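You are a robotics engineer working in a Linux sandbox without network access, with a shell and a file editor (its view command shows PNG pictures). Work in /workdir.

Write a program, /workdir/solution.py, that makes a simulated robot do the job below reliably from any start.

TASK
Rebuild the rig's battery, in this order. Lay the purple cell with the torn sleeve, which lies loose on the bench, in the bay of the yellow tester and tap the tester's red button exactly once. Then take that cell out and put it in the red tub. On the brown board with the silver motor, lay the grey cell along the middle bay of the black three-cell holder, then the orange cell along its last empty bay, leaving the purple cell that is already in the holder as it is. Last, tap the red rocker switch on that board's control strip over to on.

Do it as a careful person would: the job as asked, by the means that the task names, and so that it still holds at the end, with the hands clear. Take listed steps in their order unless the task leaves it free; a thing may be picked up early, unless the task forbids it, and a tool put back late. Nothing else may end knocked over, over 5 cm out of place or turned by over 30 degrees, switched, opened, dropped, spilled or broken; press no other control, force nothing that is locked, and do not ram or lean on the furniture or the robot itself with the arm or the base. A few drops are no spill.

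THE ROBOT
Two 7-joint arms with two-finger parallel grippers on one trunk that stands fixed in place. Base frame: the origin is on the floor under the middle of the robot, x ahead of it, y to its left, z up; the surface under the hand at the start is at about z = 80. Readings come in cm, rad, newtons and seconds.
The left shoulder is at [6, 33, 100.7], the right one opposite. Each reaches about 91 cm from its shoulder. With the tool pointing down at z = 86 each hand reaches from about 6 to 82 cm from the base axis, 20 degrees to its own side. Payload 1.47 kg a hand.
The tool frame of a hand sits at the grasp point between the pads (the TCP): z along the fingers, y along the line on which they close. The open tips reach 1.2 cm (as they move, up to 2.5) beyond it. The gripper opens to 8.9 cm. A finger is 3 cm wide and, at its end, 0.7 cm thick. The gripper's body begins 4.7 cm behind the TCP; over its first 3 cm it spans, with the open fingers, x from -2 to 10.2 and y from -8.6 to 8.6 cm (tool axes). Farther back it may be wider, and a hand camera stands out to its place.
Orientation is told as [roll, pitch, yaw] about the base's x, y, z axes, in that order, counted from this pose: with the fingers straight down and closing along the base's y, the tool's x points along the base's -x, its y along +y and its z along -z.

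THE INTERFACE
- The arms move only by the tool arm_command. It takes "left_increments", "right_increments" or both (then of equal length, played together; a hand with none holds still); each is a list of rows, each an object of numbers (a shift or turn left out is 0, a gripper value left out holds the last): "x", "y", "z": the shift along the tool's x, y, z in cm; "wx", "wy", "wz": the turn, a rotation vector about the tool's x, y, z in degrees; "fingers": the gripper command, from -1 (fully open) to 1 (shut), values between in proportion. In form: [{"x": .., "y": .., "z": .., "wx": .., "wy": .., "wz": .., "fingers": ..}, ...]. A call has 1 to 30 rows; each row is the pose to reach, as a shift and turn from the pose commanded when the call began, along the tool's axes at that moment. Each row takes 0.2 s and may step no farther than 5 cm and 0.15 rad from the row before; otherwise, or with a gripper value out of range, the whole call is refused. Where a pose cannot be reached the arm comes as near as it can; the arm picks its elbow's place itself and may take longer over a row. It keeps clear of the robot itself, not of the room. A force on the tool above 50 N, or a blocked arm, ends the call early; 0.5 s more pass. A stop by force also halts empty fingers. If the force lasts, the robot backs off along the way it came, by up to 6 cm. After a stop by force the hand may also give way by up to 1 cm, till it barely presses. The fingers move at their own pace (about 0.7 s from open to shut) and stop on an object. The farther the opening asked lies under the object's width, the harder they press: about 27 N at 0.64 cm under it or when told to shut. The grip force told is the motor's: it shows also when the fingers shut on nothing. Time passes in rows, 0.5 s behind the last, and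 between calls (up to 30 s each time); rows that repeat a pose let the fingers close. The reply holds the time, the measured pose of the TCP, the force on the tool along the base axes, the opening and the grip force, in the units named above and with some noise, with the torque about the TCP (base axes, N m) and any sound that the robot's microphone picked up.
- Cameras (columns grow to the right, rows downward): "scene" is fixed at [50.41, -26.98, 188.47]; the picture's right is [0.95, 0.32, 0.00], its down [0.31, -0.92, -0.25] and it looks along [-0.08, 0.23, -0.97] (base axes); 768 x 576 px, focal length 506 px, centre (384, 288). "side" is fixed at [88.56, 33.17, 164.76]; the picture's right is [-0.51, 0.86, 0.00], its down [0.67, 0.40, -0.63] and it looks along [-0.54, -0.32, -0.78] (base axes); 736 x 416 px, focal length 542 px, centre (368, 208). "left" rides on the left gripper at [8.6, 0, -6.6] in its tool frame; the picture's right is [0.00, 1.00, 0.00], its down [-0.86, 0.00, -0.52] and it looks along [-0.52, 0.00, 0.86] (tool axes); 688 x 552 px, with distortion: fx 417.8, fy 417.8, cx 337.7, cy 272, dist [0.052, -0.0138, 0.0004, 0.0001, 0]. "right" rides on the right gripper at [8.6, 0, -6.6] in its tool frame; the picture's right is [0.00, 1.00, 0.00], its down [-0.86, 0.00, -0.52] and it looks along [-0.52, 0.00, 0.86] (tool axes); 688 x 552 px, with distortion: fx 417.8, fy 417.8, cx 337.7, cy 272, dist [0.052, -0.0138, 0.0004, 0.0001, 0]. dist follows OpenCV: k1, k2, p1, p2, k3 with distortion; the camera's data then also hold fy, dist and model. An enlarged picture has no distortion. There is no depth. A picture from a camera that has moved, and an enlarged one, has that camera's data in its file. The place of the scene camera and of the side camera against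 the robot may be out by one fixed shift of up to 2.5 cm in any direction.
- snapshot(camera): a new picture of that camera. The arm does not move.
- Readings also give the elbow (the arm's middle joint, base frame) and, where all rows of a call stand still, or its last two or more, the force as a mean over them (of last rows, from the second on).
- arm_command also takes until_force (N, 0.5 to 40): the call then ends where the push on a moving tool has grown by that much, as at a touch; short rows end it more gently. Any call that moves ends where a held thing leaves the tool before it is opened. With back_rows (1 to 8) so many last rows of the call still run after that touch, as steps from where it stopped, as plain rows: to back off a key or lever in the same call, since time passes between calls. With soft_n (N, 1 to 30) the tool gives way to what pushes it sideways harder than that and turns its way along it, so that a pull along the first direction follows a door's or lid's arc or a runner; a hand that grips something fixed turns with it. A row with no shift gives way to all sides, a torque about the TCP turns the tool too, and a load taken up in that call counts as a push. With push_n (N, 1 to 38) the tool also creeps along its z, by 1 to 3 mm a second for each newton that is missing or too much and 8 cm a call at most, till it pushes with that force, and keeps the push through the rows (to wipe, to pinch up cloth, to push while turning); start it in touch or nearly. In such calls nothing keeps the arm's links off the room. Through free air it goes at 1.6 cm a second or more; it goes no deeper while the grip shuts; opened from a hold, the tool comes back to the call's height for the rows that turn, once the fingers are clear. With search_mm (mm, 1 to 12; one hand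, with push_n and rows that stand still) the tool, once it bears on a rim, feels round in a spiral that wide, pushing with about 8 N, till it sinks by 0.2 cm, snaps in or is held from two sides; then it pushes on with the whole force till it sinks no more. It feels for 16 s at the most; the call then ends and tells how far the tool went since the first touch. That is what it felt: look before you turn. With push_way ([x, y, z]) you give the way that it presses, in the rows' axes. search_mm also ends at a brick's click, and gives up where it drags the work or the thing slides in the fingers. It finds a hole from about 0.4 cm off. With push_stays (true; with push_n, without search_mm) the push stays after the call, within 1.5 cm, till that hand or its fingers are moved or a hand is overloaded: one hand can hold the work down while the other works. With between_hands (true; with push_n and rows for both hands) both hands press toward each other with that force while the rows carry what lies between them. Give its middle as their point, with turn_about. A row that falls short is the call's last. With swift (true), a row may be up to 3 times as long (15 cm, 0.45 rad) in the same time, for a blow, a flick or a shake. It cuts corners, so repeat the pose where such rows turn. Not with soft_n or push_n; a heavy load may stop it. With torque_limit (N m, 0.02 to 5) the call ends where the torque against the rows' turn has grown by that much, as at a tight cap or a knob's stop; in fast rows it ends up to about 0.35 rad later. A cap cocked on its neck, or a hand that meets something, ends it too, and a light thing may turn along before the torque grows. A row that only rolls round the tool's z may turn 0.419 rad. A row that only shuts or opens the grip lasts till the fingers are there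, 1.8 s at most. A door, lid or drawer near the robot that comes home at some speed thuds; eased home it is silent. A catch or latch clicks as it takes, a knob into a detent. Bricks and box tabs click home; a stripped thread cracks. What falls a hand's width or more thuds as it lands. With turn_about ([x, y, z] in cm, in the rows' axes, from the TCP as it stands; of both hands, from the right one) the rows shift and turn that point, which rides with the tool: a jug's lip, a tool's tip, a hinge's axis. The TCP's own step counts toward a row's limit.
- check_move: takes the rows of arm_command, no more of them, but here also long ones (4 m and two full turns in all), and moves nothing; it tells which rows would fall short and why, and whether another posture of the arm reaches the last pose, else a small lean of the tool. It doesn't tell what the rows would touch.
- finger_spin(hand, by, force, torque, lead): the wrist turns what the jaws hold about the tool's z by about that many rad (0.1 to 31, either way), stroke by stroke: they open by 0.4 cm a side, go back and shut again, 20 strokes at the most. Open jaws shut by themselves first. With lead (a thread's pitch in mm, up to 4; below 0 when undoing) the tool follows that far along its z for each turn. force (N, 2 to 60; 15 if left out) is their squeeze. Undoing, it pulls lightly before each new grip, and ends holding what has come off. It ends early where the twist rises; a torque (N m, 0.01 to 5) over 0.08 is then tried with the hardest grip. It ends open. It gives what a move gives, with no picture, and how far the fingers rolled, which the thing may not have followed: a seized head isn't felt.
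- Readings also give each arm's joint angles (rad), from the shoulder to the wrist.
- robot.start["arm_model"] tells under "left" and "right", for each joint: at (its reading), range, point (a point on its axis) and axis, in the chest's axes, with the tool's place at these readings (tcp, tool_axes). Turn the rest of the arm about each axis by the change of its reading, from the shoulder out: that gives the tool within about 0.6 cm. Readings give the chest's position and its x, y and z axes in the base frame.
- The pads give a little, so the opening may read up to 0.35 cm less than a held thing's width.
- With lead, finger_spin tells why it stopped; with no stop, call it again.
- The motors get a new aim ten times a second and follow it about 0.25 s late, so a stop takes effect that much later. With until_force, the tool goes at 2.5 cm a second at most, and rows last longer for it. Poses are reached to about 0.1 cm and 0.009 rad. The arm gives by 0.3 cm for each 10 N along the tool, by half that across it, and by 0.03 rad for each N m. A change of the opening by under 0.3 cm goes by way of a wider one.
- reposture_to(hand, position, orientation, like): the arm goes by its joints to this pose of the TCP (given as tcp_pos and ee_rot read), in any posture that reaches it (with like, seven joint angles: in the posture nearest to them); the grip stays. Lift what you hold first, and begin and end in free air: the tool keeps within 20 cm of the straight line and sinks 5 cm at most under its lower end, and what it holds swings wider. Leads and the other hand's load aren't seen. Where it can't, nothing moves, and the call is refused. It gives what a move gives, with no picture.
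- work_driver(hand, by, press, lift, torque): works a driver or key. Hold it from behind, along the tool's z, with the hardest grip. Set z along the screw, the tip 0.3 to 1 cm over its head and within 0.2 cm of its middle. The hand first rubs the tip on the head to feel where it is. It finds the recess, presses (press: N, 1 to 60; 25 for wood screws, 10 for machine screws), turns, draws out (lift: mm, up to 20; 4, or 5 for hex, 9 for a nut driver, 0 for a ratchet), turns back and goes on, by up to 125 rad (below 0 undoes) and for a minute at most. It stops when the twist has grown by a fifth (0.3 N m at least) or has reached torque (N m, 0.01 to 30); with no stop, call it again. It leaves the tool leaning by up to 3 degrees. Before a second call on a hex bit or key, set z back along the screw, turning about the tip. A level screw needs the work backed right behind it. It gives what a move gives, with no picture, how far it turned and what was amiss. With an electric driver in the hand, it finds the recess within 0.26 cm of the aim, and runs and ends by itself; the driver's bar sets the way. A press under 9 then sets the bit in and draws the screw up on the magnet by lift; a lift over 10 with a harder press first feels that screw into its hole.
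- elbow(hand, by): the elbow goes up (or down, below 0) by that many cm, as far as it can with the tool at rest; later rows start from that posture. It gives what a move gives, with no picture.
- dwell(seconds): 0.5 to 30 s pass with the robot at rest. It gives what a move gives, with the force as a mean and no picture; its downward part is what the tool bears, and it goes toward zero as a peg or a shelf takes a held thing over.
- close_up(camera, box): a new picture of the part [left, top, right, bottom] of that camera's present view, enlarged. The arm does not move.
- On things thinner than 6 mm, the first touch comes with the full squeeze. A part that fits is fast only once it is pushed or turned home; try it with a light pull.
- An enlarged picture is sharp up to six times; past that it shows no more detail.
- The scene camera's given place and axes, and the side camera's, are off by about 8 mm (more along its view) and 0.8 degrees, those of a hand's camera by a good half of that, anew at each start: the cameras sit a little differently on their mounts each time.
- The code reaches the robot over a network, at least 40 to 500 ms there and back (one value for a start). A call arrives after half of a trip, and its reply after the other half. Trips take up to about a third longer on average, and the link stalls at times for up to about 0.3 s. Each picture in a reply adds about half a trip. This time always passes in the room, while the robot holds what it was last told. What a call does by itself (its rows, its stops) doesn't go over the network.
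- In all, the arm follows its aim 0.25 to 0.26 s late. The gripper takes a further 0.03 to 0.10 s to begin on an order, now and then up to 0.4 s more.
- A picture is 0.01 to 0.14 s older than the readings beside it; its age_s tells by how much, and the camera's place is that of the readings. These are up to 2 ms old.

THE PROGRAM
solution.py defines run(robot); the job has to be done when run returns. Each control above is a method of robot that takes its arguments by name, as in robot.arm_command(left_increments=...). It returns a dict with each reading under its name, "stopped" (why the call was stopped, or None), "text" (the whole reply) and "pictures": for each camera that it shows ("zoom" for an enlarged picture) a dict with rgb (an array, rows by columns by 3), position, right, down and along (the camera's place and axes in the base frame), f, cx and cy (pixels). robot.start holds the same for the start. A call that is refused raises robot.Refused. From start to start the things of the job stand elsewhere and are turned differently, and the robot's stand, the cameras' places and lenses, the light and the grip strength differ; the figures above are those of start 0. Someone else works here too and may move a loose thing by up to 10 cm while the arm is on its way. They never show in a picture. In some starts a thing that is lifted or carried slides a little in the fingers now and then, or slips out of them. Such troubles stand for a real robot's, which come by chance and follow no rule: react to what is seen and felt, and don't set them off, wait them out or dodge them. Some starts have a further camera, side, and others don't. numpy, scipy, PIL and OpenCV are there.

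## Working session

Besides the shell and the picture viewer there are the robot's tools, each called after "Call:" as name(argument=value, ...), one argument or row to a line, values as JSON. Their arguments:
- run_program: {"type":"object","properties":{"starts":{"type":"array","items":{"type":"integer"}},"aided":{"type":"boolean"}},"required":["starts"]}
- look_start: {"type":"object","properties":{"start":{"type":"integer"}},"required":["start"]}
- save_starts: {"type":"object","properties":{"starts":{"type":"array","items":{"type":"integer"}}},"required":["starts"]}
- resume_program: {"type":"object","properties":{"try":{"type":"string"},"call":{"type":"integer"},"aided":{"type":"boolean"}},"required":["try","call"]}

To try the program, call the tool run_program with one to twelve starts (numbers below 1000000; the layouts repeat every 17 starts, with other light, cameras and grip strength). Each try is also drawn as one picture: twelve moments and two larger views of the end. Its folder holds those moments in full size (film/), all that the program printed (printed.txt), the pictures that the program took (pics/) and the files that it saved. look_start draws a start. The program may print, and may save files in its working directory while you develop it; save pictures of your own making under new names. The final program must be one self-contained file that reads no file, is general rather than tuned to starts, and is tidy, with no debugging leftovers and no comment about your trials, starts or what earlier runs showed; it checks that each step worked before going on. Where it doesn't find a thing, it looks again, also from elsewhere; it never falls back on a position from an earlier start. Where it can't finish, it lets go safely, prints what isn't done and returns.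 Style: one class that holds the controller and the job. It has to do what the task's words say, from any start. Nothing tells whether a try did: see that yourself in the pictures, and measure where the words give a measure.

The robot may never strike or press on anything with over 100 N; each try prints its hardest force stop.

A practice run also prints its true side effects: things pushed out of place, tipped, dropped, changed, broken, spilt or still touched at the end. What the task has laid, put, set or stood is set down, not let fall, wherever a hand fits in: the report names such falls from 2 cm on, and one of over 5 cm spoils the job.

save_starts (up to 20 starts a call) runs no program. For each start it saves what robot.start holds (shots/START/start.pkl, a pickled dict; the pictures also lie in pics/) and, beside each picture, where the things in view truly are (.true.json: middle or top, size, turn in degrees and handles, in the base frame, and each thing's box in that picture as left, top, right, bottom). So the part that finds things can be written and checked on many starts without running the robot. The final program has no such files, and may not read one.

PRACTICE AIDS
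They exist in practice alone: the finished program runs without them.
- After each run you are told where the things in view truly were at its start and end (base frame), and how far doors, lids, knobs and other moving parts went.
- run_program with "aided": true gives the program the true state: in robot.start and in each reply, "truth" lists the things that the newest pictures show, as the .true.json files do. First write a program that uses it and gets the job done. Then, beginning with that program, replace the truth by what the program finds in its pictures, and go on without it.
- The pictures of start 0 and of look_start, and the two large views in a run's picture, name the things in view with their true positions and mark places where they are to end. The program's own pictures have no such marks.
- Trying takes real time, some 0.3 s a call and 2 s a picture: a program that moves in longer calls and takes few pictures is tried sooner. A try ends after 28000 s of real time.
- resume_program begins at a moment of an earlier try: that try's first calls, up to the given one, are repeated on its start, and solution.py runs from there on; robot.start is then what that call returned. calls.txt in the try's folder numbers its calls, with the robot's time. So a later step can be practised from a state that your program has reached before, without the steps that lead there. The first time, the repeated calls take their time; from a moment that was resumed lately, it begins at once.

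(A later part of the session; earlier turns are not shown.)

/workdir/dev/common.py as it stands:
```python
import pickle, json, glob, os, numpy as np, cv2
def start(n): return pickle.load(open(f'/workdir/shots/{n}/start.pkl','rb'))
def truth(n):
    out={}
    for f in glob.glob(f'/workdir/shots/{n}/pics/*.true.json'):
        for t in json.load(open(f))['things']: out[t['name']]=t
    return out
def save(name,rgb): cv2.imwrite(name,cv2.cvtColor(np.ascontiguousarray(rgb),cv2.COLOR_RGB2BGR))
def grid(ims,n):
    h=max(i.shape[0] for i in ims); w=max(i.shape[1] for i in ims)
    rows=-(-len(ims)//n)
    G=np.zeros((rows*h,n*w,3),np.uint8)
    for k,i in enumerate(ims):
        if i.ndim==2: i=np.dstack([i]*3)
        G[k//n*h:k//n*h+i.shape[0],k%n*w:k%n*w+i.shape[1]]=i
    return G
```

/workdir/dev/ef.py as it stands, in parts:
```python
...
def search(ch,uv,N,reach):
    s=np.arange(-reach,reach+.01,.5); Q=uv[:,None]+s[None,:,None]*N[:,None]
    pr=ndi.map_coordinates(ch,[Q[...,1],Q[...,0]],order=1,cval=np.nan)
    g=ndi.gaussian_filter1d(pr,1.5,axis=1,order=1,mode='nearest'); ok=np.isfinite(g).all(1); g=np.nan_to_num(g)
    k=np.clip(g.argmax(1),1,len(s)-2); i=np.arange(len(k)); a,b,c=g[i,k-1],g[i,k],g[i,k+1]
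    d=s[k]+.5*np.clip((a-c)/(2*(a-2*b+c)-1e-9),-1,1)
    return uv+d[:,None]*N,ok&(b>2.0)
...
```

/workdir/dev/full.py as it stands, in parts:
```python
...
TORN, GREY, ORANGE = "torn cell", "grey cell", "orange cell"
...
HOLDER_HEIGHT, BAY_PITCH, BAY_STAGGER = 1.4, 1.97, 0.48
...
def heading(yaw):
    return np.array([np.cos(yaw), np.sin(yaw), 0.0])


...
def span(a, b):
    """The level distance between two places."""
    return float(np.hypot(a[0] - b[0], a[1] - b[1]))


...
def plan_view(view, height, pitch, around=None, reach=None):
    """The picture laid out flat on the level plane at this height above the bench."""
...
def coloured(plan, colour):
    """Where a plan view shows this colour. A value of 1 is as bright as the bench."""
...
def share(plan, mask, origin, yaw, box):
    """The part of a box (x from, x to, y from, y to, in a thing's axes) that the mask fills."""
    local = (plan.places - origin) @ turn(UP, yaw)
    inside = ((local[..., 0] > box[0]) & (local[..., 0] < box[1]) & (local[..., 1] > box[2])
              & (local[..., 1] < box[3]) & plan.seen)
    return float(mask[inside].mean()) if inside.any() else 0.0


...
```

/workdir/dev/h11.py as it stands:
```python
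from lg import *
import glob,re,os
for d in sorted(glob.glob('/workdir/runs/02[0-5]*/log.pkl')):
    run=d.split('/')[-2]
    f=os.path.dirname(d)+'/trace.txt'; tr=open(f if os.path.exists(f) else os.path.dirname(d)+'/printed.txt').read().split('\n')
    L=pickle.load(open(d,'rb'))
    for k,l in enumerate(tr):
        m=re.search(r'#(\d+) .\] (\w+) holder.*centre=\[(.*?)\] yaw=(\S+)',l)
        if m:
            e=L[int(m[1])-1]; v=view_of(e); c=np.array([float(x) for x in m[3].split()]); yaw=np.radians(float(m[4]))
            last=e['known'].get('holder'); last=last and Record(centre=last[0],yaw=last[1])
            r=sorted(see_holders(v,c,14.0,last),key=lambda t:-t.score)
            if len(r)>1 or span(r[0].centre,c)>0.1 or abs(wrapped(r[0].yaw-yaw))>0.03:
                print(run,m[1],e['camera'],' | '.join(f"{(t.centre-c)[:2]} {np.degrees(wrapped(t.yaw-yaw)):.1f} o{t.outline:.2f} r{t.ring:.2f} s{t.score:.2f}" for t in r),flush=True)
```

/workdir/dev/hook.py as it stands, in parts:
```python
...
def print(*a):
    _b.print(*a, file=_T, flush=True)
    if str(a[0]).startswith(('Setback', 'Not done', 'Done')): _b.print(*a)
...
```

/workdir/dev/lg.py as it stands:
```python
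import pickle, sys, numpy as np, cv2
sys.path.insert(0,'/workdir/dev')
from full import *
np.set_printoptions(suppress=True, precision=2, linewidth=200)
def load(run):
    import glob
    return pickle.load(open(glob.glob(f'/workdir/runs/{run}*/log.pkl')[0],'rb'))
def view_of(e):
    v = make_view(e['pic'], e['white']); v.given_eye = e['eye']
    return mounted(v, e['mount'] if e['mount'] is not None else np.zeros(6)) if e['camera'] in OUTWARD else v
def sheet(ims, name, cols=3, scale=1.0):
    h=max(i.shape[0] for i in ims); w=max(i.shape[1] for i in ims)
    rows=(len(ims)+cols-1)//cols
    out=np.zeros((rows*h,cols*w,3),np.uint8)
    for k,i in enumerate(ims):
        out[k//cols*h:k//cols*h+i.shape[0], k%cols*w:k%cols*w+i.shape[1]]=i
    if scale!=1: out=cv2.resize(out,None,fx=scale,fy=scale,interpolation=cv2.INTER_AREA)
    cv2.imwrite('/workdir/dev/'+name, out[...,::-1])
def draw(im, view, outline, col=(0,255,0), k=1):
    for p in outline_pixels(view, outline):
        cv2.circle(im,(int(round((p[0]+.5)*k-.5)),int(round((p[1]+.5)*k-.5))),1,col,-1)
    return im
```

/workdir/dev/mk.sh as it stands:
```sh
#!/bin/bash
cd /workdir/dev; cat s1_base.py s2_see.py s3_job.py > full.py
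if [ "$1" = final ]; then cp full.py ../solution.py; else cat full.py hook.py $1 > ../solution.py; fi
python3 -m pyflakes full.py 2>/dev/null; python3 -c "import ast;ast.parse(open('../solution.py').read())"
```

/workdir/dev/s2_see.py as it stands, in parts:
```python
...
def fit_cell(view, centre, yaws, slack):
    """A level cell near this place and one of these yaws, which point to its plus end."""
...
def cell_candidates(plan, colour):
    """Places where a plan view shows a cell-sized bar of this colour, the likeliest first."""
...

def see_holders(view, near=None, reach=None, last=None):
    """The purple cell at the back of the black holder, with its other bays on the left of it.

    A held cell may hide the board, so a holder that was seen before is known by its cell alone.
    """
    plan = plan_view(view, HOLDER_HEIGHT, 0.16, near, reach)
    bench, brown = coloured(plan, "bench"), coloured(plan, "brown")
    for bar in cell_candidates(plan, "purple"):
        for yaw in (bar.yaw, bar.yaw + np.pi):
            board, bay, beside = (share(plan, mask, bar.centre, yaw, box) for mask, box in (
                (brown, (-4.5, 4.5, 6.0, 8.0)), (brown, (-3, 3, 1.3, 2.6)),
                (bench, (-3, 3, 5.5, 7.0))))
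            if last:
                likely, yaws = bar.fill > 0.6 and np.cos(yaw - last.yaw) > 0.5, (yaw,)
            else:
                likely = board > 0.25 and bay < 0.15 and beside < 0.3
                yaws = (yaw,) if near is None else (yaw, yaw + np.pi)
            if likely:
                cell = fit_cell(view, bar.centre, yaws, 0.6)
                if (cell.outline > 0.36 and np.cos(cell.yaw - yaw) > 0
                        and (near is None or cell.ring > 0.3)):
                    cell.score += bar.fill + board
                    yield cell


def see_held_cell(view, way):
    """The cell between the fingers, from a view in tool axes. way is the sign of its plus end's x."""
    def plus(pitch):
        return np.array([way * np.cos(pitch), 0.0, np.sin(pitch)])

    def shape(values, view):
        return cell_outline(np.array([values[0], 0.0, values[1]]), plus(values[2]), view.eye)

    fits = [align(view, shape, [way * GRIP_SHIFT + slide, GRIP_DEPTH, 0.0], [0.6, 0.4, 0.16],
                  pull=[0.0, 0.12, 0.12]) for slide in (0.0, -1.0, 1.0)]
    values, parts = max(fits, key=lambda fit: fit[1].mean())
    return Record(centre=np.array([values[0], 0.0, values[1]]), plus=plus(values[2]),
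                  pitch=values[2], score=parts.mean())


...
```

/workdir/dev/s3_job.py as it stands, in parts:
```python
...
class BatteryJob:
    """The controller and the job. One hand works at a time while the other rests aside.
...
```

View /workdir/dev/o.png

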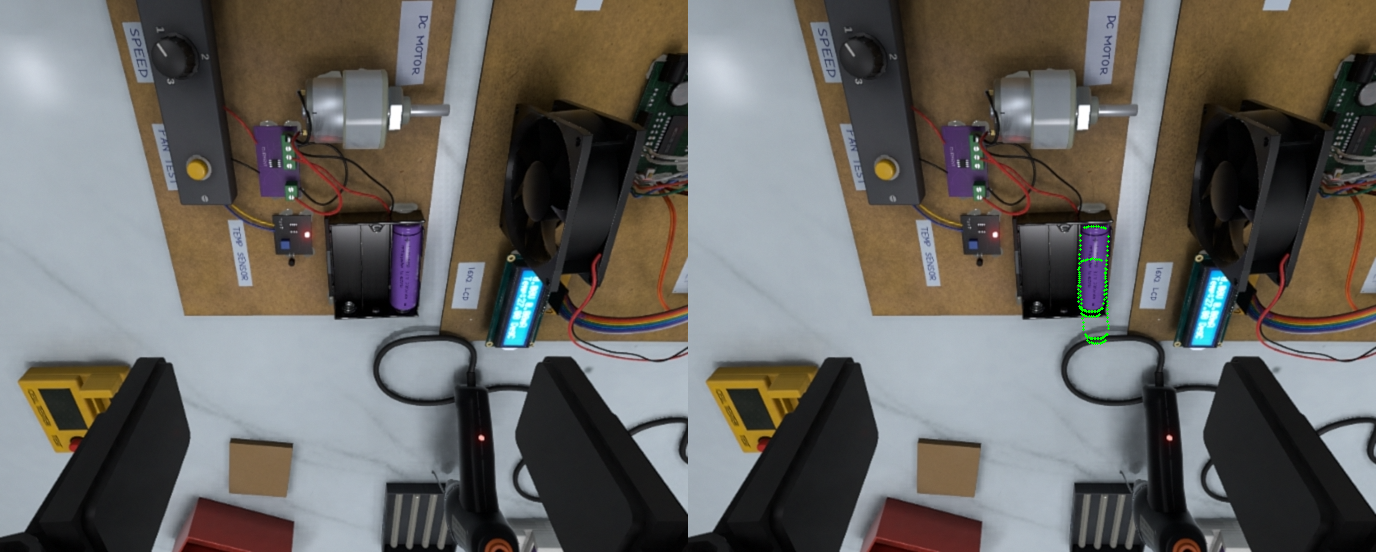

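```bash
cd /workdir/dev; cat > h12.py <<'E'
from lg import *
import glob,re,os
R={}
for d in sorted(glob.glob('/workdir/runs/0[12][0-9]*/log.pkl')):
    run=d.split('/')[-2]
    if int(run[:3])<19: continue
    L=pickle.load(open(d,'rb'))
    ks=[e['known']['holder'] for e in L if 'holder' in e['known']]
    if not ks: continue
    c,yaw=ks[0]
    views=[('far',view_of(e)) for e in L[:4]]
    f=os.path.dirname(d)+'/trace.txt'; tr=open(f if os.path.exists(f) else os.path.dirname(d)+'/printed.txt').read().split('\n')
    for l in tr:
        m=re.search(r'#(\d+) .\] (\w+) holder',l)
        if m:
            e=L[int(m[1])-1]; views.append(('first' if 'holder' not in e['known'] else 'held' if e['held'] else 'laid',view_of(e)))
    for kind,v in views:
        plan=plan_view(v,HOLDER_HEIGHT,0.16,c,14.)
        bars=[b for b in cell_candidates(plan,'purple') if span(b.centre,c)<2.5 and abs(np.sin(b.yaw-yaw))<0.3]
        if not bars: continue
        b=bars[0]; y=b.yaw if np.cos(b.yaw-yaw)>0 else b.yaw+np.pi
        bench,brown=coloured(plan,'bench'),coloured(plan,'brown')
        dark=(plan.value<0.5)&~brown
        row=[b.fill]
        for yy in (y,y+np.pi):
            row+=[share(plan,dark,b.centre,yy,(-3.2,3.2,1.3,4.4)),share(plan,brown,b.centre,yy,(-3.2,3.2,1.3,4.4)),share(plan,brown,b.centre,yy,(-4.5,4.5,6,8))]
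        R.setdefault(kind,[]).append(row)
for k,r in R.items():
    print(k,len(r),'fill | dark brown board | wrong dark brown board'); print(np.percentile(r,[0,3,50,97,100],axis=0))
E
python3 h12.py
```

```text
far 67 fill | dark brown board | wrong dark brown board
[[0.37 0.15 0.   0.   0.   0.05 0.  ]
 [0.4  0.25 0.   0.   0.   0.08 0.  ]
 [1.   0.99 0.   0.62 0.03 0.22 0.29]
 [1.   1.   0.32 0.76 0.23 0.88 0.8 ]
 [1.   1.   0.47 0.77 0.32 1.   1.  ]]
first 34 fill | dark brown board | wrong dark brown board
[[0.98 0.18 0.   0.51 0.   0.23 0.27]
 [0.98 0.18 0.   0.57 0.   0.24 0.27]
 [0.99 0.82 0.   0.62 0.01 0.27 0.32]
 [1.   1.   0.   0.71 0.05 0.36 0.39]
 [1.   1.   0.   0.73 0.06 0.43 0.4 ]]
held 61 fill | dark brown board | wrong dark brown board
[[0.98 0.43 0.   0.29 0.   0.35 0.07]
 [0.98 0.52 0.   0.38 0.   0.35 0.1 ]
 [0.98 0.73 0.01 0.5  0.04 0.49 0.24]
 [0.99 0.91 0.15 0.62 0.06 0.55 0.32]
 [0.99 0.93 0.21 0.65 0.07 0.62 0.41]]
laid 15 fill | dark brown board | wrong dark brown board
[[0.94 0.16 0.   0.55 0.   0.37 0.08]
 [0.95 0.18 0.   0.55 0.   0.37 0.09]
 [0.98 0.5  0.01 0.66 0.03 0.43 0.18]
 [0.99 0.73 0.44 0.69 0.06 0.52 0.22]
 [0.99 0.75 0.45 0.7  0.07 0.53 0.22]]
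```

```bash
cd /workdir/dev; python3 - <<'E'
s=open('s2_see.py').read()
old=s[s.index('def see_holders'):s.index('def see_held_cell')]
new='''def see_holders(view, near=None, reach=None, last=None):
    """The purple cell at the back of the black holder, with its other bays on the left of it.

    A held cell may hide the board, so a holder that was seen before is known by its cell alone.
    """
    plan = plan_view(view, HOLDER_HEIGHT, 0.16, near, reach)
    bench, brown = coloured(plan, "bench"), coloured(plan, "brown")
    for bar in cell_candidates(plan, "purple"):
        def left(yaw, mask, *across):
            return share(plan, mask, bar.centre, yaw, (-3.5, 3.5, *across))

        def likeness(yaw):
            if last:
                return np.cos(yaw - last.yaw)
            return left(yaw, brown, 6.0, 8.0) - 2 * left(yaw, brown, 1.3, 4.4)

        yaw = max(bar.yaw, bar.yaw + np.pi, key=likeness)
        on_board = (left(yaw, brown, 6.0, 8.0) > 0.25 and left(yaw, brown, 1.3, 2.6) < 0.15
                    and left(yaw, bench, 5.5, 7.0) < 0.3)
        if on_board or (last and likeness(yaw) > 0.8):
            cell = fit_cell(view, bar.centre, (yaw,), 0.6)
            if cell.outline > 0.36 and (near is None or (cell.ring > 0.3 and bar.fill > 0.6)):
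                cell.score += bar.fill + likeness(yaw)
                yield cell


'''
s=s.replace(old,new)
open('s2_see.py','w').write(s)
E
./mk.sh inj.py; python3 h11.py; cat h3.py
```

```text
025_start0 32 right [0.22 0.01] 1.7 o0.49 r0.83 s2.93
025_start9 36 right [-0.04  0.67] -179.5 o0.69 r0.68 s3.02
# far views: every finder on the saved starts
from lg import *
from common import start, truth
import time
names={'purple cell':'lithium cell with the torn sleeve','grey cell':'grey lithium cell','orange cell':'orange lithium cell','tub':'spent cell tub','tester':'tester bay','holder':'centre holder bay'}
F={"tester": see_testers, "holder": see_holders, "tub": see_tubs}; F.update({f"{c} cell": partial(see_loose_cells, c) for c in ("purple", "grey", "orange")})
which=sys.argv[1].split(',')
for n in list(range(17))+list(range(101,118)):
    S=start(n); T=truth(n); V={c:make_view(p,bench_white(p)) for c,p in S['pictures'].items()}
    out=[]
    for k in which:
        t=T.get(names[k]); 
        if not t: out.append(k+' hidden'); continue
        c=np.array(t.get('centre',t.get('top')))
        H=sorted([(h.score,span(h.centre,c),cam[:2],h.centre) for cam,v in V.items() for h in F[k](v)],key=lambda x:-x[0])
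        out.append(k[:6]+': '+' '.join(f"{cam}{'+' if d<5.5 else str(p[:2].round().astype(int))}{s:.1f}" for s,d,cam,p in H[:6]))
    print(n,' | '.join(out))
```

```bash
cd /workdir/dev; python3 h3.py holder
```

```text
0 holder: sc+2.7 si+2.6 ri+2.5 si+1.6
1 holder: ri+2.6 sc+2.6 le+2.4 si+2.4 si+1.5 sc+1.4
2 holder: sc+2.8 si+2.7 ri+2.5 si+1.4 sc[77 -3]1.3
3 holder: sc+2.8 si+2.7 le+2.5 ri+2.0 sc+1.5
4 holder: sc+2.8 si+2.6 le+2.4 ri+2.4 sc+1.3
5 holder: sc+2.8 si+2.8 ri+2.8 le+2.5 le+1.5
6 holder: sc+2.9 si+2.6 ri+2.4
7 holder: sc+2.9 si+2.8 le+2.5 le+1.4
8 holder: si+2.8 sc+2.7 le+2.6 ri+2.5 si+1.2 sc+1.2
9 holder: si+2.7 sc+2.7 ri+2.5 le+2.4 le+1.5 sc+1.0
10 holder: si+2.8 sc+2.7 le+2.6 ri+1.7
11 holder: sc+2.7 le+2.7 si+2.6
12 holder: sc+2.8 si+2.7 ri+2.6 le+2.5 le+1.5
13 holder: sc+2.8 si+2.6 ri+2.5 le+2.2 ri+1.3
14 holder: sc+2.7 si+2.7 le+2.6 ri+2.5 le+1.6 le+1.3
15 holder: si+2.6 sc+2.6 le+2.4 ri+2.3 si+1.3
16 holder: sc+2.7 si+2.6 le+2.5 ri+2.5 sc+1.2 ri+1.2
101 holder: si+2.7 sc+2.6 ri+2.4 le+2.4 le+1.2
102 holder: sc+2.8 si+2.7 ri+2.5 le+2.5 sc+1.5 le+1.4
103 holder: sc+2.8 si+2.7 le+2.1
104 holder: si+2.9 sc+2.7 le+2.4 ri+2.3 le+1.3 le+1.3
105 holder: le+2.7 sc+2.6 si+2.6 ri+2.4 sc+1.9
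106 holder: sc+2.7 si+2.7 ri+2.3 le+2.2 si+1.5 ri+1.2
107 holder: sc+2.9 si+2.8 ri+2.6 le+1.7
108 holder: si+2.8 sc+2.7 le+2.6 ri+2.5 le+1.4 ri+1.3
109 holder: sc+2.8 si+2.7 le+2.4 ri+2.2 le+1.5
110 holder: sc+2.8 si+2.6 le+2.5 ri+2.3 sc[68  8]0.5
111 holder: si+2.7 sc+2.5 le+2.5 ri+2.4 si+1.5 le+1.5
112 holder: sc+2.9 si+2.7 le+2.7 le+1.5 si+1.4
113 holder: sc+2.8 ri+2.7 le+2.6 si+2.6 si[69 -3]1.7 le+1.6
114 holder: sc+2.8 si+2.7 le+2.6 ri+2.1 si+2.0 le+1.5
115 holder: si+2.8 sc+2.7 ri+2.6 le+2.1 si+1.3 si+1.2
116 holder: sc+2.8 si+2.7 ri+2.5 si+1.4 sc[72 -3]1.4 si+0.9
117 holder: sc+2.9 si+2.7 ri+2.4
```

```bash
cd /workdir/dev; cat > inj2.py <<'E'

# ---- development: things not where they were last seen ----
_moved = {}
_home = BatteryJob.home_in
def _home2(self, name, viewpoint, opening=None):
    key = (name, bool(self.held), self.tapped)
    if len(self.mounts) == 2 and key not in _moved and name != 'holder' and name != 'rocker':
        _moved[key] = 1
        rng = np.random.default_rng(len(_moved) + int(self.robot.start['pictures']['scene']['rgb'].sum()))
        t = self.known[name]
        self.known[name] = Record(centre=t.centre + rng.uniform(6, 10) * heading(rng.uniform(0, 6.3)), yaw=t.yaw + rng.uniform(-0.5, 0.5), score=1)
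        print('shifted', name, t.centre, self.known[name].centre)
    return _home(self, name, viewpoint, opening)
BatteryJob.home_in = _home2
E
cat inj.py > inj3.py; cat >> inj3.py <<'E'
SEED = 1
SLIP_ROWS = {(GREY, True): (14, 34), (ORANGE, True): (14, 34), (TORN, False): (10, 30)}
E
./mk.sh inj3.py
```

```text
(no output)
```

Call:
run_program(
  starts=[9,1,5,7,11],
  aided=true,
)

```text
start 9: the program ran to its end; ended at 834 s after 381 calls; force stops 2, the hardest at 50 N; side effects: none; picture: runs/026_start9/film.png
truly, at the start (base frame, cm): lithium cell with the torn sleeve middle [40.0, 15.6, 80.9], turned -60.0 degrees; tester bay top [48.0, -16.8, 81.3], turned -90.0 degrees; test button middle [44.1, -19.9, 82.3], slid to -0.0 (shut 0.0, open 0.2); spent cell tub middle [47.3, -55.2, 82.0], turned 132.0 degrees; grey lithium cell middle [32.8, 9.2, 80.9], turned -15.0 degrees; centre holder bay top [69.6, -2.8, 80.4], turned -88.0 degrees; orange lithium cell middle [47.2, 32.1, 80.9], turned 9.0 degrees; front holder bay top [67.6, -2.4, 80.4], turned -88.0 degrees; load switch middle [58.8, 20.0, 82.4], turned to -12.0 degrees (shut -12.0, open 12.0); cell tester middle [45.4, -17.0, 81.5], turned -90.0 degrees; tester bay spring middle [48.0, -20.2, 82.2], slid to -0.16 (shut -0.2, open 0.1); speed dial middle [58.8, 10.5, 82.9], turned to 0.0 degrees (shut 0.0, open 240.0); charge switch middle [58.8, 15.5, 82.4], turned to -12.0 degrees (shut -12.0, open 12.0); fan test button middle [58.8, 4.8, 82.5], slid to -0.0 (shut 0.0, open 0.2); battery board middle [64.0, 8.5, 82.2], turned -90.0 degrees; red motor wire middle [65.7, 4.3, 83.8]
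truly, at the end (base frame, cm): lithium cell with the torn sleeve middle [46.9, -52.0, 81.1], turned -49.0 degrees; tester bay top [47.9, -17.1, 81.3], turned -87.0 degrees; test button middle [44.1, -20.5, 82.3], slid to -0.0 (shut 0.0, open 0.2); spent cell tub middle [47.2, -52.6, 82.0], turned 131.0 degrees; grey lithium cell middle [69.6, -2.5, 81.4], turned -88.0 degrees; centre holder bay top [69.6, -2.5, 80.4], turned -88.0 degrees; orange lithium cell middle [67.6, -2.1, 81.4], turned 92.0 degrees; front holder bay top [67.6, -2.1, 80.4], turned -88.0 degrees; load switch middle [58.8, 20.2, 82.4], turned to 12.0 degrees (shut -12.0, open 12.0); cap middle [41.5, -70.0, 92.9], turned -90.0 degrees; bottle of rinse water middle [41.5, -70.0, 86.8], turned -90.0 degrees; fibreboard offcut middle [58.0, 35.0, 80.1], turned -20.0 degrees; cell tester middle [45.3, -17.5, 81.5], turned -87.0 degrees; flux cleaning toothbrush middle [32.5, -75.0, 80.8], turned -82.0 degrees; fibreboard mounting pad middle [59.0, -26.5, 80.3], turned -98.0 degrees; wired circuit board middle [66.0, 50.0, 81.0], turned -84.0 degrees
truly, parts that move: test button slides from 0 (shut) to 2 (open) mm: -0 at the start, -0 to -0 on the way, -0 at the end; load switch turns from -12 (shut) to 12 (open) degrees: -12 at the start, -12 to 12 on the way, 12 at the end; tester bay spring slides from -2 (shut) to 1 (open) mm: -1.6 at the start, -1.6 to 1.1 on the way, -1.6 at the end; speed dial turns from 0 (shut) to 240 (open) degrees: 0 at the start, 0 to 0 on the way, 0 at the end; charge switch turns from -12 (shut) to 12 (open) degrees: -12 at the start, -12 to -12 on the way, -12 at the end; fan test button slides from 0 (shut) to 2 (open) mm: -0 at the start, -0 to -0 on the way,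 -0 at the end; front holder bay spring slides from -2 (shut) to 1 (open) mm: -1.6 at the start, -1.6 to -0.1 on the way, -0.1 at the end; back holder bay spring slides from -2 (shut) to 1 (open) mm: -0.1 at the start, -0.2 to -0.1 on the way, -0.1 at the end
Setback (injected) slip of torn cell at [ 48.63 -16.42  88.05]
Setback: the torn cell slipped out of the fingers
Setback (injected) slip of torn cell at [ 46.55 -49.07  87.84]
Setback: the torn cell slipped out of the fingers
Setback: the right arm stopped: stopped in row 5 (right hand): the force on the tool passed its limit at 50 N (the readings are from after the stop); the commanded pose is now the measured one
Setback: the right arm stopped: stopped in row 5 (right hand): the force on the tool passed its limit at 50 N (the readings are from after the stop); the commanded pose is now the measured one
Setback: the fingers met something beside the torn cell
Setback: the fingers met something beside the torn cell
Setback: the fingers met something beside the torn cell
Setback (injected) slip of grey cell at [60.61 -3.49 87.89]
Setback: the grey cell slipped out of the fingers
Setback (injected) slip of orange cell at [60.38 -3.79 87.77]
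Setback: the orange cell slipped out of the fingers
Setback: the orange cell does not go home in its bay
Setback: the fingers met something beside the orange cell
Done.

start 1: the program ran to its end; ended at 304 s after 152 calls; force stops 0; side effects: none; picture: runs/026_start1/film.png
truly, at the start (base frame, cm): lithium cell with the torn sleeve middle [60.9, -13.6, 80.9], turned 68.0 degrees; tester bay top [53.0, -11.8, 81.3], turned -90.0 degrees; test button middle [49.1, -14.9, 82.3], slid to -0.0 (shut 0.0, open 0.2); spent cell tub middle [64.5, -36.4, 82.0], turned -152.0 degrees; grey lithium cell middle [51.7, 26.1, 80.9], turned 82.0 degrees; centre holder bay top [74.6, 2.2, 80.4], turned -88.0 degrees; orange lithium cell middle [39.7, -4.2, 80.9], turned 54.0 degrees; front holder bay top [72.6, 2.6, 80.4], turned -88.0 degrees; load switch middle [63.8, 25.0, 82.4], turned to -12.0 degrees (shut -12.0, open 12.0); tester bay spring middle [53.0, -15.2, 82.2], slid to -0.16 (shut -0.2, open 0.1); cell tester middle [50.4, -12.0, 81.5], turned -90.0 degrees; speed dial middle [63.8, 15.5, 82.9], turned to 0.0 degrees (shut 0.0, open 240.0); fan test button middle [63.8, 9.8, 82.5], slid to -0.0 (shut 0.0, open 0.2); charge switch middle [63.8, 20.5, 82.4], turned to -12.0 degrees (shut -12.0, open 12.0)
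truly, at the end (base frame, cm): lithium cell with the torn sleeve middle [64.7, -36.2, 81.1], turned 28.0 degrees; tester bay top [53.1, -12.1, 81.3], turned -92.0 degrees; test button middle [49.1, -15.1, 82.3], slid to -0.0 (shut 0.0, open 0.2); spent cell tub middle [64.5, -36.4, 82.0], turned -152.0 degrees; grey lithium cell middle [41.9, 13.4, 80.9], turned 59.0 degrees; centre holder bay top [74.6, 2.2, 80.4], turned -88.0 degrees; orange lithium cell middle [39.7, -4.2, 80.9], turned 54.0 degrees; front holder bay top [72.6, 2.6, 80.4], turned -88.0 degrees; load switch middle [63.8, 25.0, 82.4], turned to -12.0 degrees (shut -12.0, open 12.0); cap middle [46.5, -65.0, 92.9], turned -90.0 degrees; bottle of rinse water middle [46.5, -65.0, 86.8], turned -90.0 degrees; flux cleaning toothbrush middle [37.5, -70.0, 80.8], turned -82.0 degrees; fibreboard offcut middle [63.0, 40.0, 80.1], turned -20.0 degrees; lab beaker middle [48.0, -75.5, 84.7], turned -90.0 degrees; cell tester middle [50.5, -12.2, 81.5], turned -92.0 degrees
truly, parts that move: test button slides from 0 (shut) to 2 (open) mm: -0 at the start, -0 to -0 on the way, -0 at the end; load switch turns from -12 (shut) to 12 (open) degrees: -12 at the start, -12 to -12 on the way, -12 at the end; tester bay spring slides from -2 (shut) to 1 (open) mm: -1.6 at the start, -1.6 to 0.5 on the way, -1.6 at the end; speed dial turns from 0 (shut) to 240 (open) degrees: 0 at the start, 0 to 0 on the way, 0 at the end; fan test button slides from 0 (shut) to 2 (open) mm: -0 at the start, -0 to -0 on the way, -0 at the end; charge switch turns from -12 (shut) to 12 (open) degrees: -12 at the start, -12 to -12 on the way, -12 at the end; front holder bay spring slides from -2 (shut) to 1 (open) mm: -1.6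 at the start, -1.6 to -1.6 on the way, -1.6 at the end; cooling fan rotor turns from 0 (shut) to 360 (open) degrees: -0 at the start, -0 to -0 on the way, -0 at the end
Setback (injected) slip of torn cell at [ 53.01 -12.21  85.73]
Setback (injected) slip of grey cell at [59.07  2.33 87.97]
Setback: the grey cell slipped out of the fingers
Setback: a place is out of the left arm's reach
Setback: a place is out of the left arm's reach
Setback: a place is out of the left arm's reach
Setback: a place is out of the left arm's reach
Setback: a place is out of the left arm's reach
Setback: a place is out of the left arm's reach
Not done: lay the grey cell in the middle bay; lay the orange cell in the last bay; switch the rocker on

start 5: the program ran to its end; ended at 617 s after 277 calls; force stops 0; side effects: none; picture: runs/026_start5/film.png
truly, at the start (base frame, cm): lithium cell with the torn sleeve middle [22.7, 24.6, 80.9], turned -88.0 degrees; tester bay top [43.0, -6.8, 81.3], turned -90.0 degrees; test button middle [39.1, -9.9, 82.3], slid to -0.0 (shut 0.0, open 0.2); spent cell tub middle [33.8, -22.0, 82.0], turned -158.0 degrees; grey lithium cell middle [29.8, -7.6, 80.9], turned -96.0 degrees; centre holder bay top [64.6, 7.2, 80.4], turned -88.0 degrees; orange lithium cell middle [36.7, 32.2, 80.9], turned 30.0 degrees; front holder bay top [62.6, 7.6, 80.4], turned -88.0 degrees; load switch middle [53.8, 30.0, 82.4], turned to -12.0 degrees (shut -12.0, open 12.0); tester bay spring middle [43.0, -10.2, 82.2], slid to -0.16 (shut -0.2, open 0.1); cell tester middle [40.4, -7.0, 81.5], turned -90.0 degrees; charge switch middle [53.8, 25.5, 82.4], turned to -12.0 degrees (shut -12.0, open 12.0); speed dial middle [53.8, 20.5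, 82.9], turned to 0.0 degrees (shut 0.0, open 240.0); fan test button middle [53.8, 14.8, 82.5], slid to -0.0 (shut 0.0, open 0.2); fibreboard mounting pad middle [54.0, -16.5, 80.3], turned -98.0 degrees; battery board middle [59.0, 18.5, 82.2], turned -90.0 degrees
truly, at the end (base frame, cm): lithium cell with the torn sleeve middle [34.5, -22.7, 81.1], turned 22.0 degrees; tester bay top [43.1, -6.8, 81.3], turned -91.0 degrees; test button middle [39.1, -9.9, 82.3], slid to -0.0 (shut 0.0, open 0.2); spent cell tub middle [33.8, -22.0, 82.0], turned -158.0 degrees; grey lithium cell middle [64.7, 7.5, 81.4], turned -88.0 degrees; centre holder bay top [64.6, 7.5, 80.4], turned -88.0 degrees; orange lithium cell middle [62.7, 7.9, 81.4], turned 92.0 degrees; front holder bay top [62.6, 7.9, 80.4], turned -88.0 degrees; load switch middle [53.8, 30.2, 82.4], turned to 12.0 degrees (shut -12.0, open 12.0); fibreboard offcut middle [53.0, 45.0, 80.1], turned -20.0 degrees; charge switch middle [53.8, 25.7, 82.4], turned to -12.0 degrees (shut -12.0, open 12.0); fibreboard offcut middle [60.0, 43.8, 80.1], turned 20.0 degrees; speed dial middle [53.8, 20.7, 82.9], turned to 0.0 degrees (shut 0.0, open 240.0); heatproof board middle [61.0, 59.0, 80.2], turned -90.0 degrees; green lithium cell middle [65.6, -48.7, 81.1], turned 90.0 degrees; wired circuit board middle [61.0, 60.0, 81.0], turned -84.0 degrees
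truly, parts that move: test button slides from 0 (shut) to 2 (open) mm: -0 at the start, -0 to -0 on the way, -0 at the end; load switch turns from -12 (shut) to 12 (open) degrees: -12 at the start, -12 to 12 on the way, 12 at the end; tester bay spring slides from -2 (shut) to 1 (open) mm: -1.6 at the start, -1.6 to 0.8 on the way, -1.6 at the end; charge switch turns from -12 (shut) to 12 (open) degrees: -12 at the start, -12 to -12 on the way, -12 at the end; speed dial turns from 0 (shut) to 240 (open) degrees: 0 at the start, 0 to 0 on the way, 0 at the end; fan test button slides from 0 (shut) to 2 (open) mm: -0 at the start, -0 to -0 on the way, -0 at the end; glue gun trigger turns from 0 (shut) to 16 (open) degrees: -0 at the start, -0 to -0 on the way, -0 at the end; front holder bay spring slides from -2 (shut) to 1 (open) mm: -1.6 at the start, -1.6 to -0.1 on the way, -0.1 at the end
Setback (injected) slip of torn cell at [32.38 10.67 87.75]
Setback: the torn cell slipped out of the fingers
Setback (injected) slip of torn cell at [ 32.7  -22.42  87.96]
Setback: the torn cell slipped out of the fingers
Setback (injected) slip of grey cell at [60.66  8.17 88.07]
Setback: the grey cell slipped out of the fingers
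Setback: the fingers met something beside the grey cell
Setback: the fingers met something beside the grey cell
Setback (injected) slip of orange cell at [52.22  6.73 87.96]
Setback: the orange cell slipped out of the fingers
Done.

start 7: the program ran to its end; ended at 486 s after 238 calls; force stops 0; side effects: none; picture: runs/026_start7/film.png
truly, at the start (base frame, cm): lithium cell with the torn sleeve middle [37.6, 4.3, 80.9], turned -79.0 degrees; tester bay top [48.0, -11.8, 81.3], turned -90.0 degrees; test button middle [44.1, -14.9, 82.3], slid to -0.0 (shut 0.0, open 0.2); spent cell tub middle [39.6, -43.8, 82.0], turned -117.0 degrees; grey lithium cell middle [28.4, -6.1, 80.9], turned 42.0 degrees; centre holder bay top [69.6, 2.2, 80.4], turned -88.0 degrees; orange lithium cell middle [35.8, 28.5, 80.9], turned 65.0 degrees; front holder bay top [67.6, 2.6, 80.4], turned -88.0 degrees; load switch middle [58.8, 25.0, 82.4], turned to -12.0 degrees (shut -12.0, open 12.0); tester bay spring middle [48.0, -15.2, 82.2], slid to -0.16 (shut -0.2, open 0.1); cell tester middle [45.4, -12.0, 81.5], turned -90.0 degrees; fibreboard mounting pad middle [59.0, -21.5, 80.3], turned -98.0 degrees; speed dial middle [58.8, 15.5, 82.9], turned to 0.0 degrees (shut 0.0, open 240.0); fan test button middle [58.8, 9.8, 82.5], slid to -0.0 (shut 0.0, open 0.2); charge switch middle [58.8, 20.5, 82.4], turned to -12.0 degrees (shut -12.0, open 12.0); front holder bay spring middle [67.7, -0.8, 81.4], slid to -0.16 (shut -0.2, open 0.1)
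truly, at the end (base frame, cm): lithium cell with the torn sleeve middle [39.2, -45.6, 81.1], turned 68.0 degrees; tester bay top [48.0, -11.9, 81.3], turned -91.0 degrees; test button middle [44.1, -15.0, 82.3], slid to -0.0 (shut 0.0, open 0.2); spent cell tub middle [39.1, -44.9, 82.0], turned -113.0 degrees; grey lithium cell middle [69.6, 2.1, 81.4], turned -87.0 degrees; centre holder bay top [69.6, 2.1, 80.4], turned -88.0 degrees; orange lithium cell middle [67.9, 2.2, 82.0], turned 98.0 degrees; front holder bay top [67.6, 2.5, 80.4], turned -88.0 degrees; load switch middle [58.8, 24.9, 82.4], turned to -12.0 degrees (shut -12.0, open 12.0); cap middle [41.5, -65.0, 92.9], turned -90.0 degrees; bottle of rinse water middle [41.5, -65.0, 86.8], turned -90.0 degrees; fibreboard offcut middle [58.0, 40.0, 80.1], turned -20.0 degrees; flux cleaning toothbrush middle [32.5, -70.0, 80.8], turned -82.0 degrees; lab beaker middle [43.0, -75.5, 84.7], turned -90.0 degrees; tester bay spring middle [47.9, -15.4, 82.2], slid to -0.16 (shut -0.2, open 0.1); fibreboard offcut middle [65.0, 38.8, 80.1], turned 20.0 degrees
truly, parts that move: test button slides from 0 (shut) to 2 (open) mm: -0 at the start, -0 to -0 on the way, -0 at the end; load switch turns from -12 (shut) to 12 (open) degrees: -12 at the start, -12 to -12 on the way, -12 at the end; tester bay spring slides from -2 (shut) to 1 (open) mm: -1.6 at the start, -1.6 to 0.3 on the way, -1.6 at the end; speed dial turns from 0 (shut) to 240 (open) degrees: 0 at the start, 0 to 0 on the way, 0 at the end; fan test button slides from 0 (shut) to 2 (open) mm: -0 at the start, -0 to -0 on the way, -0 at the end; charge switch turns from -12 (shut) to 12 (open) degrees: -12 at the start, -12 to -12 on the way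, -12 at the end; front holder bay spring slides from -2 (shut) to 1 (open) mm: -1.6 at the start, -1.6 to -1.6 on the way, -1.6 at the end; motor shaft turns from 0 (shut) to 360 (open) degrees: 0 at the start, 0 to 0 on the way, 0 at the end
Setback (injected) slip of torn cell at [42.52 -2.96 87.85]
Setback: the torn cell slipped out of the fingers
Setback (injected) slip of torn cell at [ 39.77 -42.18  88.01]
Setback: the torn cell slipped out of the fingers
Setback (injected) slip of grey cell at [54.59  2.32 87.84]
Setback: the grey cell slipped out of the fingers
Setback (injected) slip of orange cell at [67.39  1.84 86.51]
Setback: the orange cell slipped out of the fingers
Setback: a place is out of the left arm's reach
Setback: a place is out of the left arm's reach
Setback: a place is out of the left arm's reach
Setback: a place is out of the left arm's reach
Setback: a place is out of the left arm's reach
Setback: a place is out of the left arm's reach
Not done: lay the orange cell in the last bay; switch the rocker on

start 11: the program ran to its end; ended at 563 s after 207 calls; force stops 1, the hardest at 50 N; side effects: none; picture: runs/026_start11/film.png
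truly, at the start (base frame, cm): lithium cell with the torn sleeve middle [42.4, 20.8, 80.9], turned -12.0 degrees; tester bay top [43.0, -11.8, 81.3], turned -90.0 degrees; test button middle [39.1, -14.9, 82.3], slid to -0.0 (shut 0.0, open 0.2); spent cell tub middle [38.4, -49.0, 82.0], turned -147.0 degrees; grey lithium cell middle [27.0, -13.0, 80.9], turned -37.0 degrees; centre holder bay top [64.6, 2.2, 80.4], turned -88.0 degrees; orange lithium cell middle [27.9, -6.4, 80.9], turned 27.0 degrees; front holder bay top [62.6, 2.6, 80.4], turned -88.0 degrees; load switch middle [53.8, 25.0, 82.4], turned to -12.0 degrees (shut -12.0, open 12.0); tester bay spring middle [43.0, -15.2, 82.2], slid to -0.16 (shut -0.2, open 0.1); cell tester middle [40.4, -12.0, 81.5], turned -90.0 degrees; fibreboard mounting pad middle [54.0, -21.5, 80.3], turned -98.0 degrees; speed dial middle [53.8, 15.5, 82.9], turned to 0.0 degrees (shut 0.0, open 240.0); fan test button middle [53.8, 9.8, 82.5], slid to -0.0 (shut 0.0, open 0.2); charge switch middle [53.8, 20.5, 82.4], turned to -12.0 degrees (shut -12.0, open 12.0); front holder bay spring middle [62.7, -0.8, 81.4], slid to -0.16 (shut -0.2, open 0.1)
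truly, at the end (base frame, cm): lithium cell with the torn sleeve middle [37.9, -49.3, 81.1], turned 33.0 degrees; tester bay top [42.9, -11.9, 81.3], turned -90.0 degrees; test button middle [39.0, -15.0, 82.3], slid to -0.0 (shut 0.0, open 0.2); spent cell tub middle [38.4, -49.0, 82.0], turned -147.0 degrees; grey lithium cell middle [42.9, -6.1, 80.9], turned -19.0 degrees; centre holder bay top [64.6, 2.2, 80.4], turned -88.0 degrees; orange lithium cell middle [27.9, -6.4, 80.9], turned 27.0 degrees; front holder bay top [62.6, 2.6, 80.4], turned -88.0 degrees; load switch middle [53.8, 25.0, 82.4], turned to -12.0 degrees (shut -12.0, open 12.0); cap middle [36.5, -65.0, 92.9], turned -90.0 degrees; bottle of rinse water middle [36.5, -65.0, 86.8], turned -90.0 degrees; fibreboard offcut middle [53.0, 40.0, 80.1], turned -20.0 degrees; flux cleaning toothbrush middle [27.5, -70.0, 80.8], turned -82.0 degrees; fibreboard offcut middle [60.0, 38.8, 80.1], turned 20.0 degrees; tester bay spring middle [42.9, -15.4, 82.2], slid to -0.16 (shut -0.2, open 0.1); lab beaker middle [38.0, -75.5, 84.7], turned -90.0 degrees
truly, parts that move: test button slides from 0 (shut) to 2 (open) mm: -0 at the start, -0 to -0 on the way, -0 at the end; load switch turns from -12 (shut) to 12 (open) degrees: -12 at the start, -12 to -12 on the way, -12 at the end; tester bay spring slides from -2 (shut) to 1 (open) mm: -1.6 at the start, -1.6 to 0.8 on the way, -1.6 at the end; speed dial turns from 0 (shut) to 240 (open) degrees: 0 at the start, 0 to 0 on the way, 0 at the end; fan test button slides from 0 (shut) to 2 (open) mm: -0 at the start, -0 to -0 on the way, -0 at the end; charge switch turns from -12 (shut) to 12 (open) degrees: -12 at the start, -12 to -12 on the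 way, -12 at the end; front holder bay spring slides from -2 (shut) to 1 (open) mm: -1.6 at the start, -1.6 to -1.6 on the way, -1.6 at the end; glue gun trigger turns from 0 (shut) to 16 (open) degrees: -0 at the start, -0 to -0 on the way, -0 at the end
Setback (injected) slip of torn cell at [ 43.88 -13.02  87.91]
Setback: the torn cell slipped out of the fingers
Setback (injected) slip of torn cell at [ 39.73 -34.18  87.95]
Setback: the torn cell slipped out of the fingers
Setback (injected) slip of grey cell at [60.77  2.96 88.05]
Setback: the grey cell slipped out of the fingers
Setback: the fingers met something beside the grey cell
Setback: the fingers met something beside the grey cell
Setback: the right arm stopped: stopped in row 5 (right hand): the force on the tool passed its limit at 50 N (the readings are from after the stop); the commanded pose is now the measured one
Setback: the fingers met something beside the grey cell
Setback: the fingers met something beside the grey cell
Setback: the fingers met something beside the grey cell
Not done: lay the grey cell in the middle bay; lay the orange cell in the last bay; switch the rocker on
```

```bash
cd /workdir/runs; for r in 026_start1 026_start7; do echo == $r; grep -v "^   " $r/trace.txt | tail -16 | cut -c1-170; done; echo; grep -v "^   " 026_start11/trace.txt | tail -22 | cut -c1-170
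```

```text
== 026_start1
[215s #24 r] home_in tub -> {centre=[ 64.56 -36.4   80.  ] yaw=27.55 score=1.51}
[221s #24 r] touch 3.02 3.00 -> 83.59
[226s #25 r] home_in tub -> {centre=[ 64.55 -36.41  80.  ] yaw=27.68 score=1.59}
[240s #26 l] look_down_on grey cell -> {centre=[51.68 26.08 80.92] yaw=81.49 outline=0.46 ring=0.82 score=2.85}
[244s #27 l] home_in grey cell 3.20 -> {centre=[51.7  26.1  80.92] yaw=82.27 outline=0.44 ring=0.83 score=2.64}
Setback (injected) slip of grey cell at [59.07  2.33 87.97]
Setback: the grey cell slipped out of the fingers
[279s #28 l] look_down_on grey cell -> {centre=[74.16 11.3  80.92] yaw=164.46 outline=0.31 ring=0.67 score=1.40}
Setback: a place is out of the left arm's reach
Setback: a place is out of the left arm's reach
Setback: a place is out of the left arm's reach
Setback: a place is out of the left arm's reach
Setback: a place is out of the left arm's reach
Setback: a place is out of the left arm's reach
Not done: lay the grey cell in the middle bay; lay the orange cell in the last bay; switch the rocker on
cpu 32
== 026_start7
[415s #46 l] home_in holder 0.90 -> {centre=[71.61  2.67 81.4 ] yaw=92.95 outline=0.70 ring=0.79 score=3.10}
[423s #47 l] look_down_on orange cell -> {centre=[35.82 28.45 80.92] yaw=64.83 outline=0.56 ring=0.76 score=2.93}
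[426s #48 l] home_in orange cell 3.20 -> {centre=[35.79 28.47 80.92] yaw=65.14 outline=0.58 ring=0.69 score=2.84}
[442s #49 l] home_in holder -> {centre=[71.64  2.69 81.4 ] yaw=92.75 outline=0.71 ring=0.78 score=3.09}
[442s #49 l] measure_grip  -> {centre=[-0.69  0.    2.25] pitch=-0.65 score=0.58}
Setback (injected) slip of orange cell at [67.39  1.84 86.51]
Setback: the orange cell slipped out of the fingers
[463s #50 l] look_down_on orange cell -> {centre=[67.92  2.39 81.62] yaw=98.07 outline=0.60 ring=0.78 score=1.95}
Setback: a place is out of the left arm's reach
Setback: a place is out of the left arm's reach
Setback: a place is out of the left arm's reach
Setback: a place is out of the left arm's reach
Setback: a place is out of the left arm's reach
Setback: a place is out of the left arm's reach
Not done: lay the orange cell in the last bay; switch the rocker on
cpu 64

[354s #30 r] touch 3.02 3.00 -> 83.76
[359s #31 r] home_in tub -> {centre=[ 38.42 -49.01  80.  ] yaw=33.02 score=1.64}
[370s #32 r] look_down_on grey cell -> {centre=[ 27.03 -12.97  80.92] yaw=-37.25 outline=0.50 ring=0.79 score=2.74}
[383s #33 l] home_in grey cell 3.20 -> {centre=[ 26.99 -13.02  80.92] yaw=-36.85 outline=0.54 ring=0.86 score=2.89}
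Setback (injected) slip of grey cell at [60.77  2.96 88.05]
Setback: the grey cell slipped out of the fingers
[423s #34 l] look_down_on grey cell -> {centre=[43.39 -5.84 81.62] yaw=-15.57 outline=0.41 ring=0.80 score=1.84}
[444s #36 r] look_down_on grey cell -> {centre=[42.95 -6.11 80.92] yaw=-20.18 outline=0.51 ring=0.81 score=1.98}
[451s #37 r] home_in grey cell 3.20 -> {centre=[42.9  -6.15 80.92] yaw=-20.17 outline=0.47 ring=0.83 score=1.95}
Setback: the fingers met something beside the grey cell
[469s #38 r] home_in grey cell 3.20 -> {centre=[42.9  -6.13 80.92] yaw=-20.17 outline=0.46 ring=0.84 score=1.95}
Setback: the fingers met something beside the grey cell
[489s #39 r] home_in grey cell 3.20 -> {centre=[42.92 -6.12 80.92] yaw=-20.17 outline=0.48 ring=0.82 score=1.96}
Setback: the right arm stopped: stopped in row 5 (right hand): the force on the tool passed its limit at 50 N (the readings are from after the stop); the commanded pose i
[508s #40 r] home_in grey cell 3.20 -> {centre=[42.89 -6.14 80.92] yaw=-19.01 outline=0.47 ring=0.86 score=1.97}
Setback: the fingers met something beside the grey cell
[528s #41 r] home_in grey cell 3.20 -> {centre=[42.88 -6.15 80.92] yaw=-18.93 outline=0.49 ring=0.85 score=1.98}
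Setback: the fingers met something beside the grey cell
[548s #42 r] home_in grey cell 3.20 -> {centre=[43.19 -6.12 81.62] yaw=-20.48 outline=0.32 ring=0.82 score=1.83}
Setback: the fingers met something beside the grey cell
Not done: lay the grey cell in the middle bay; lay the orange cell in the last bay; switch the rocker on
cpu 78
```

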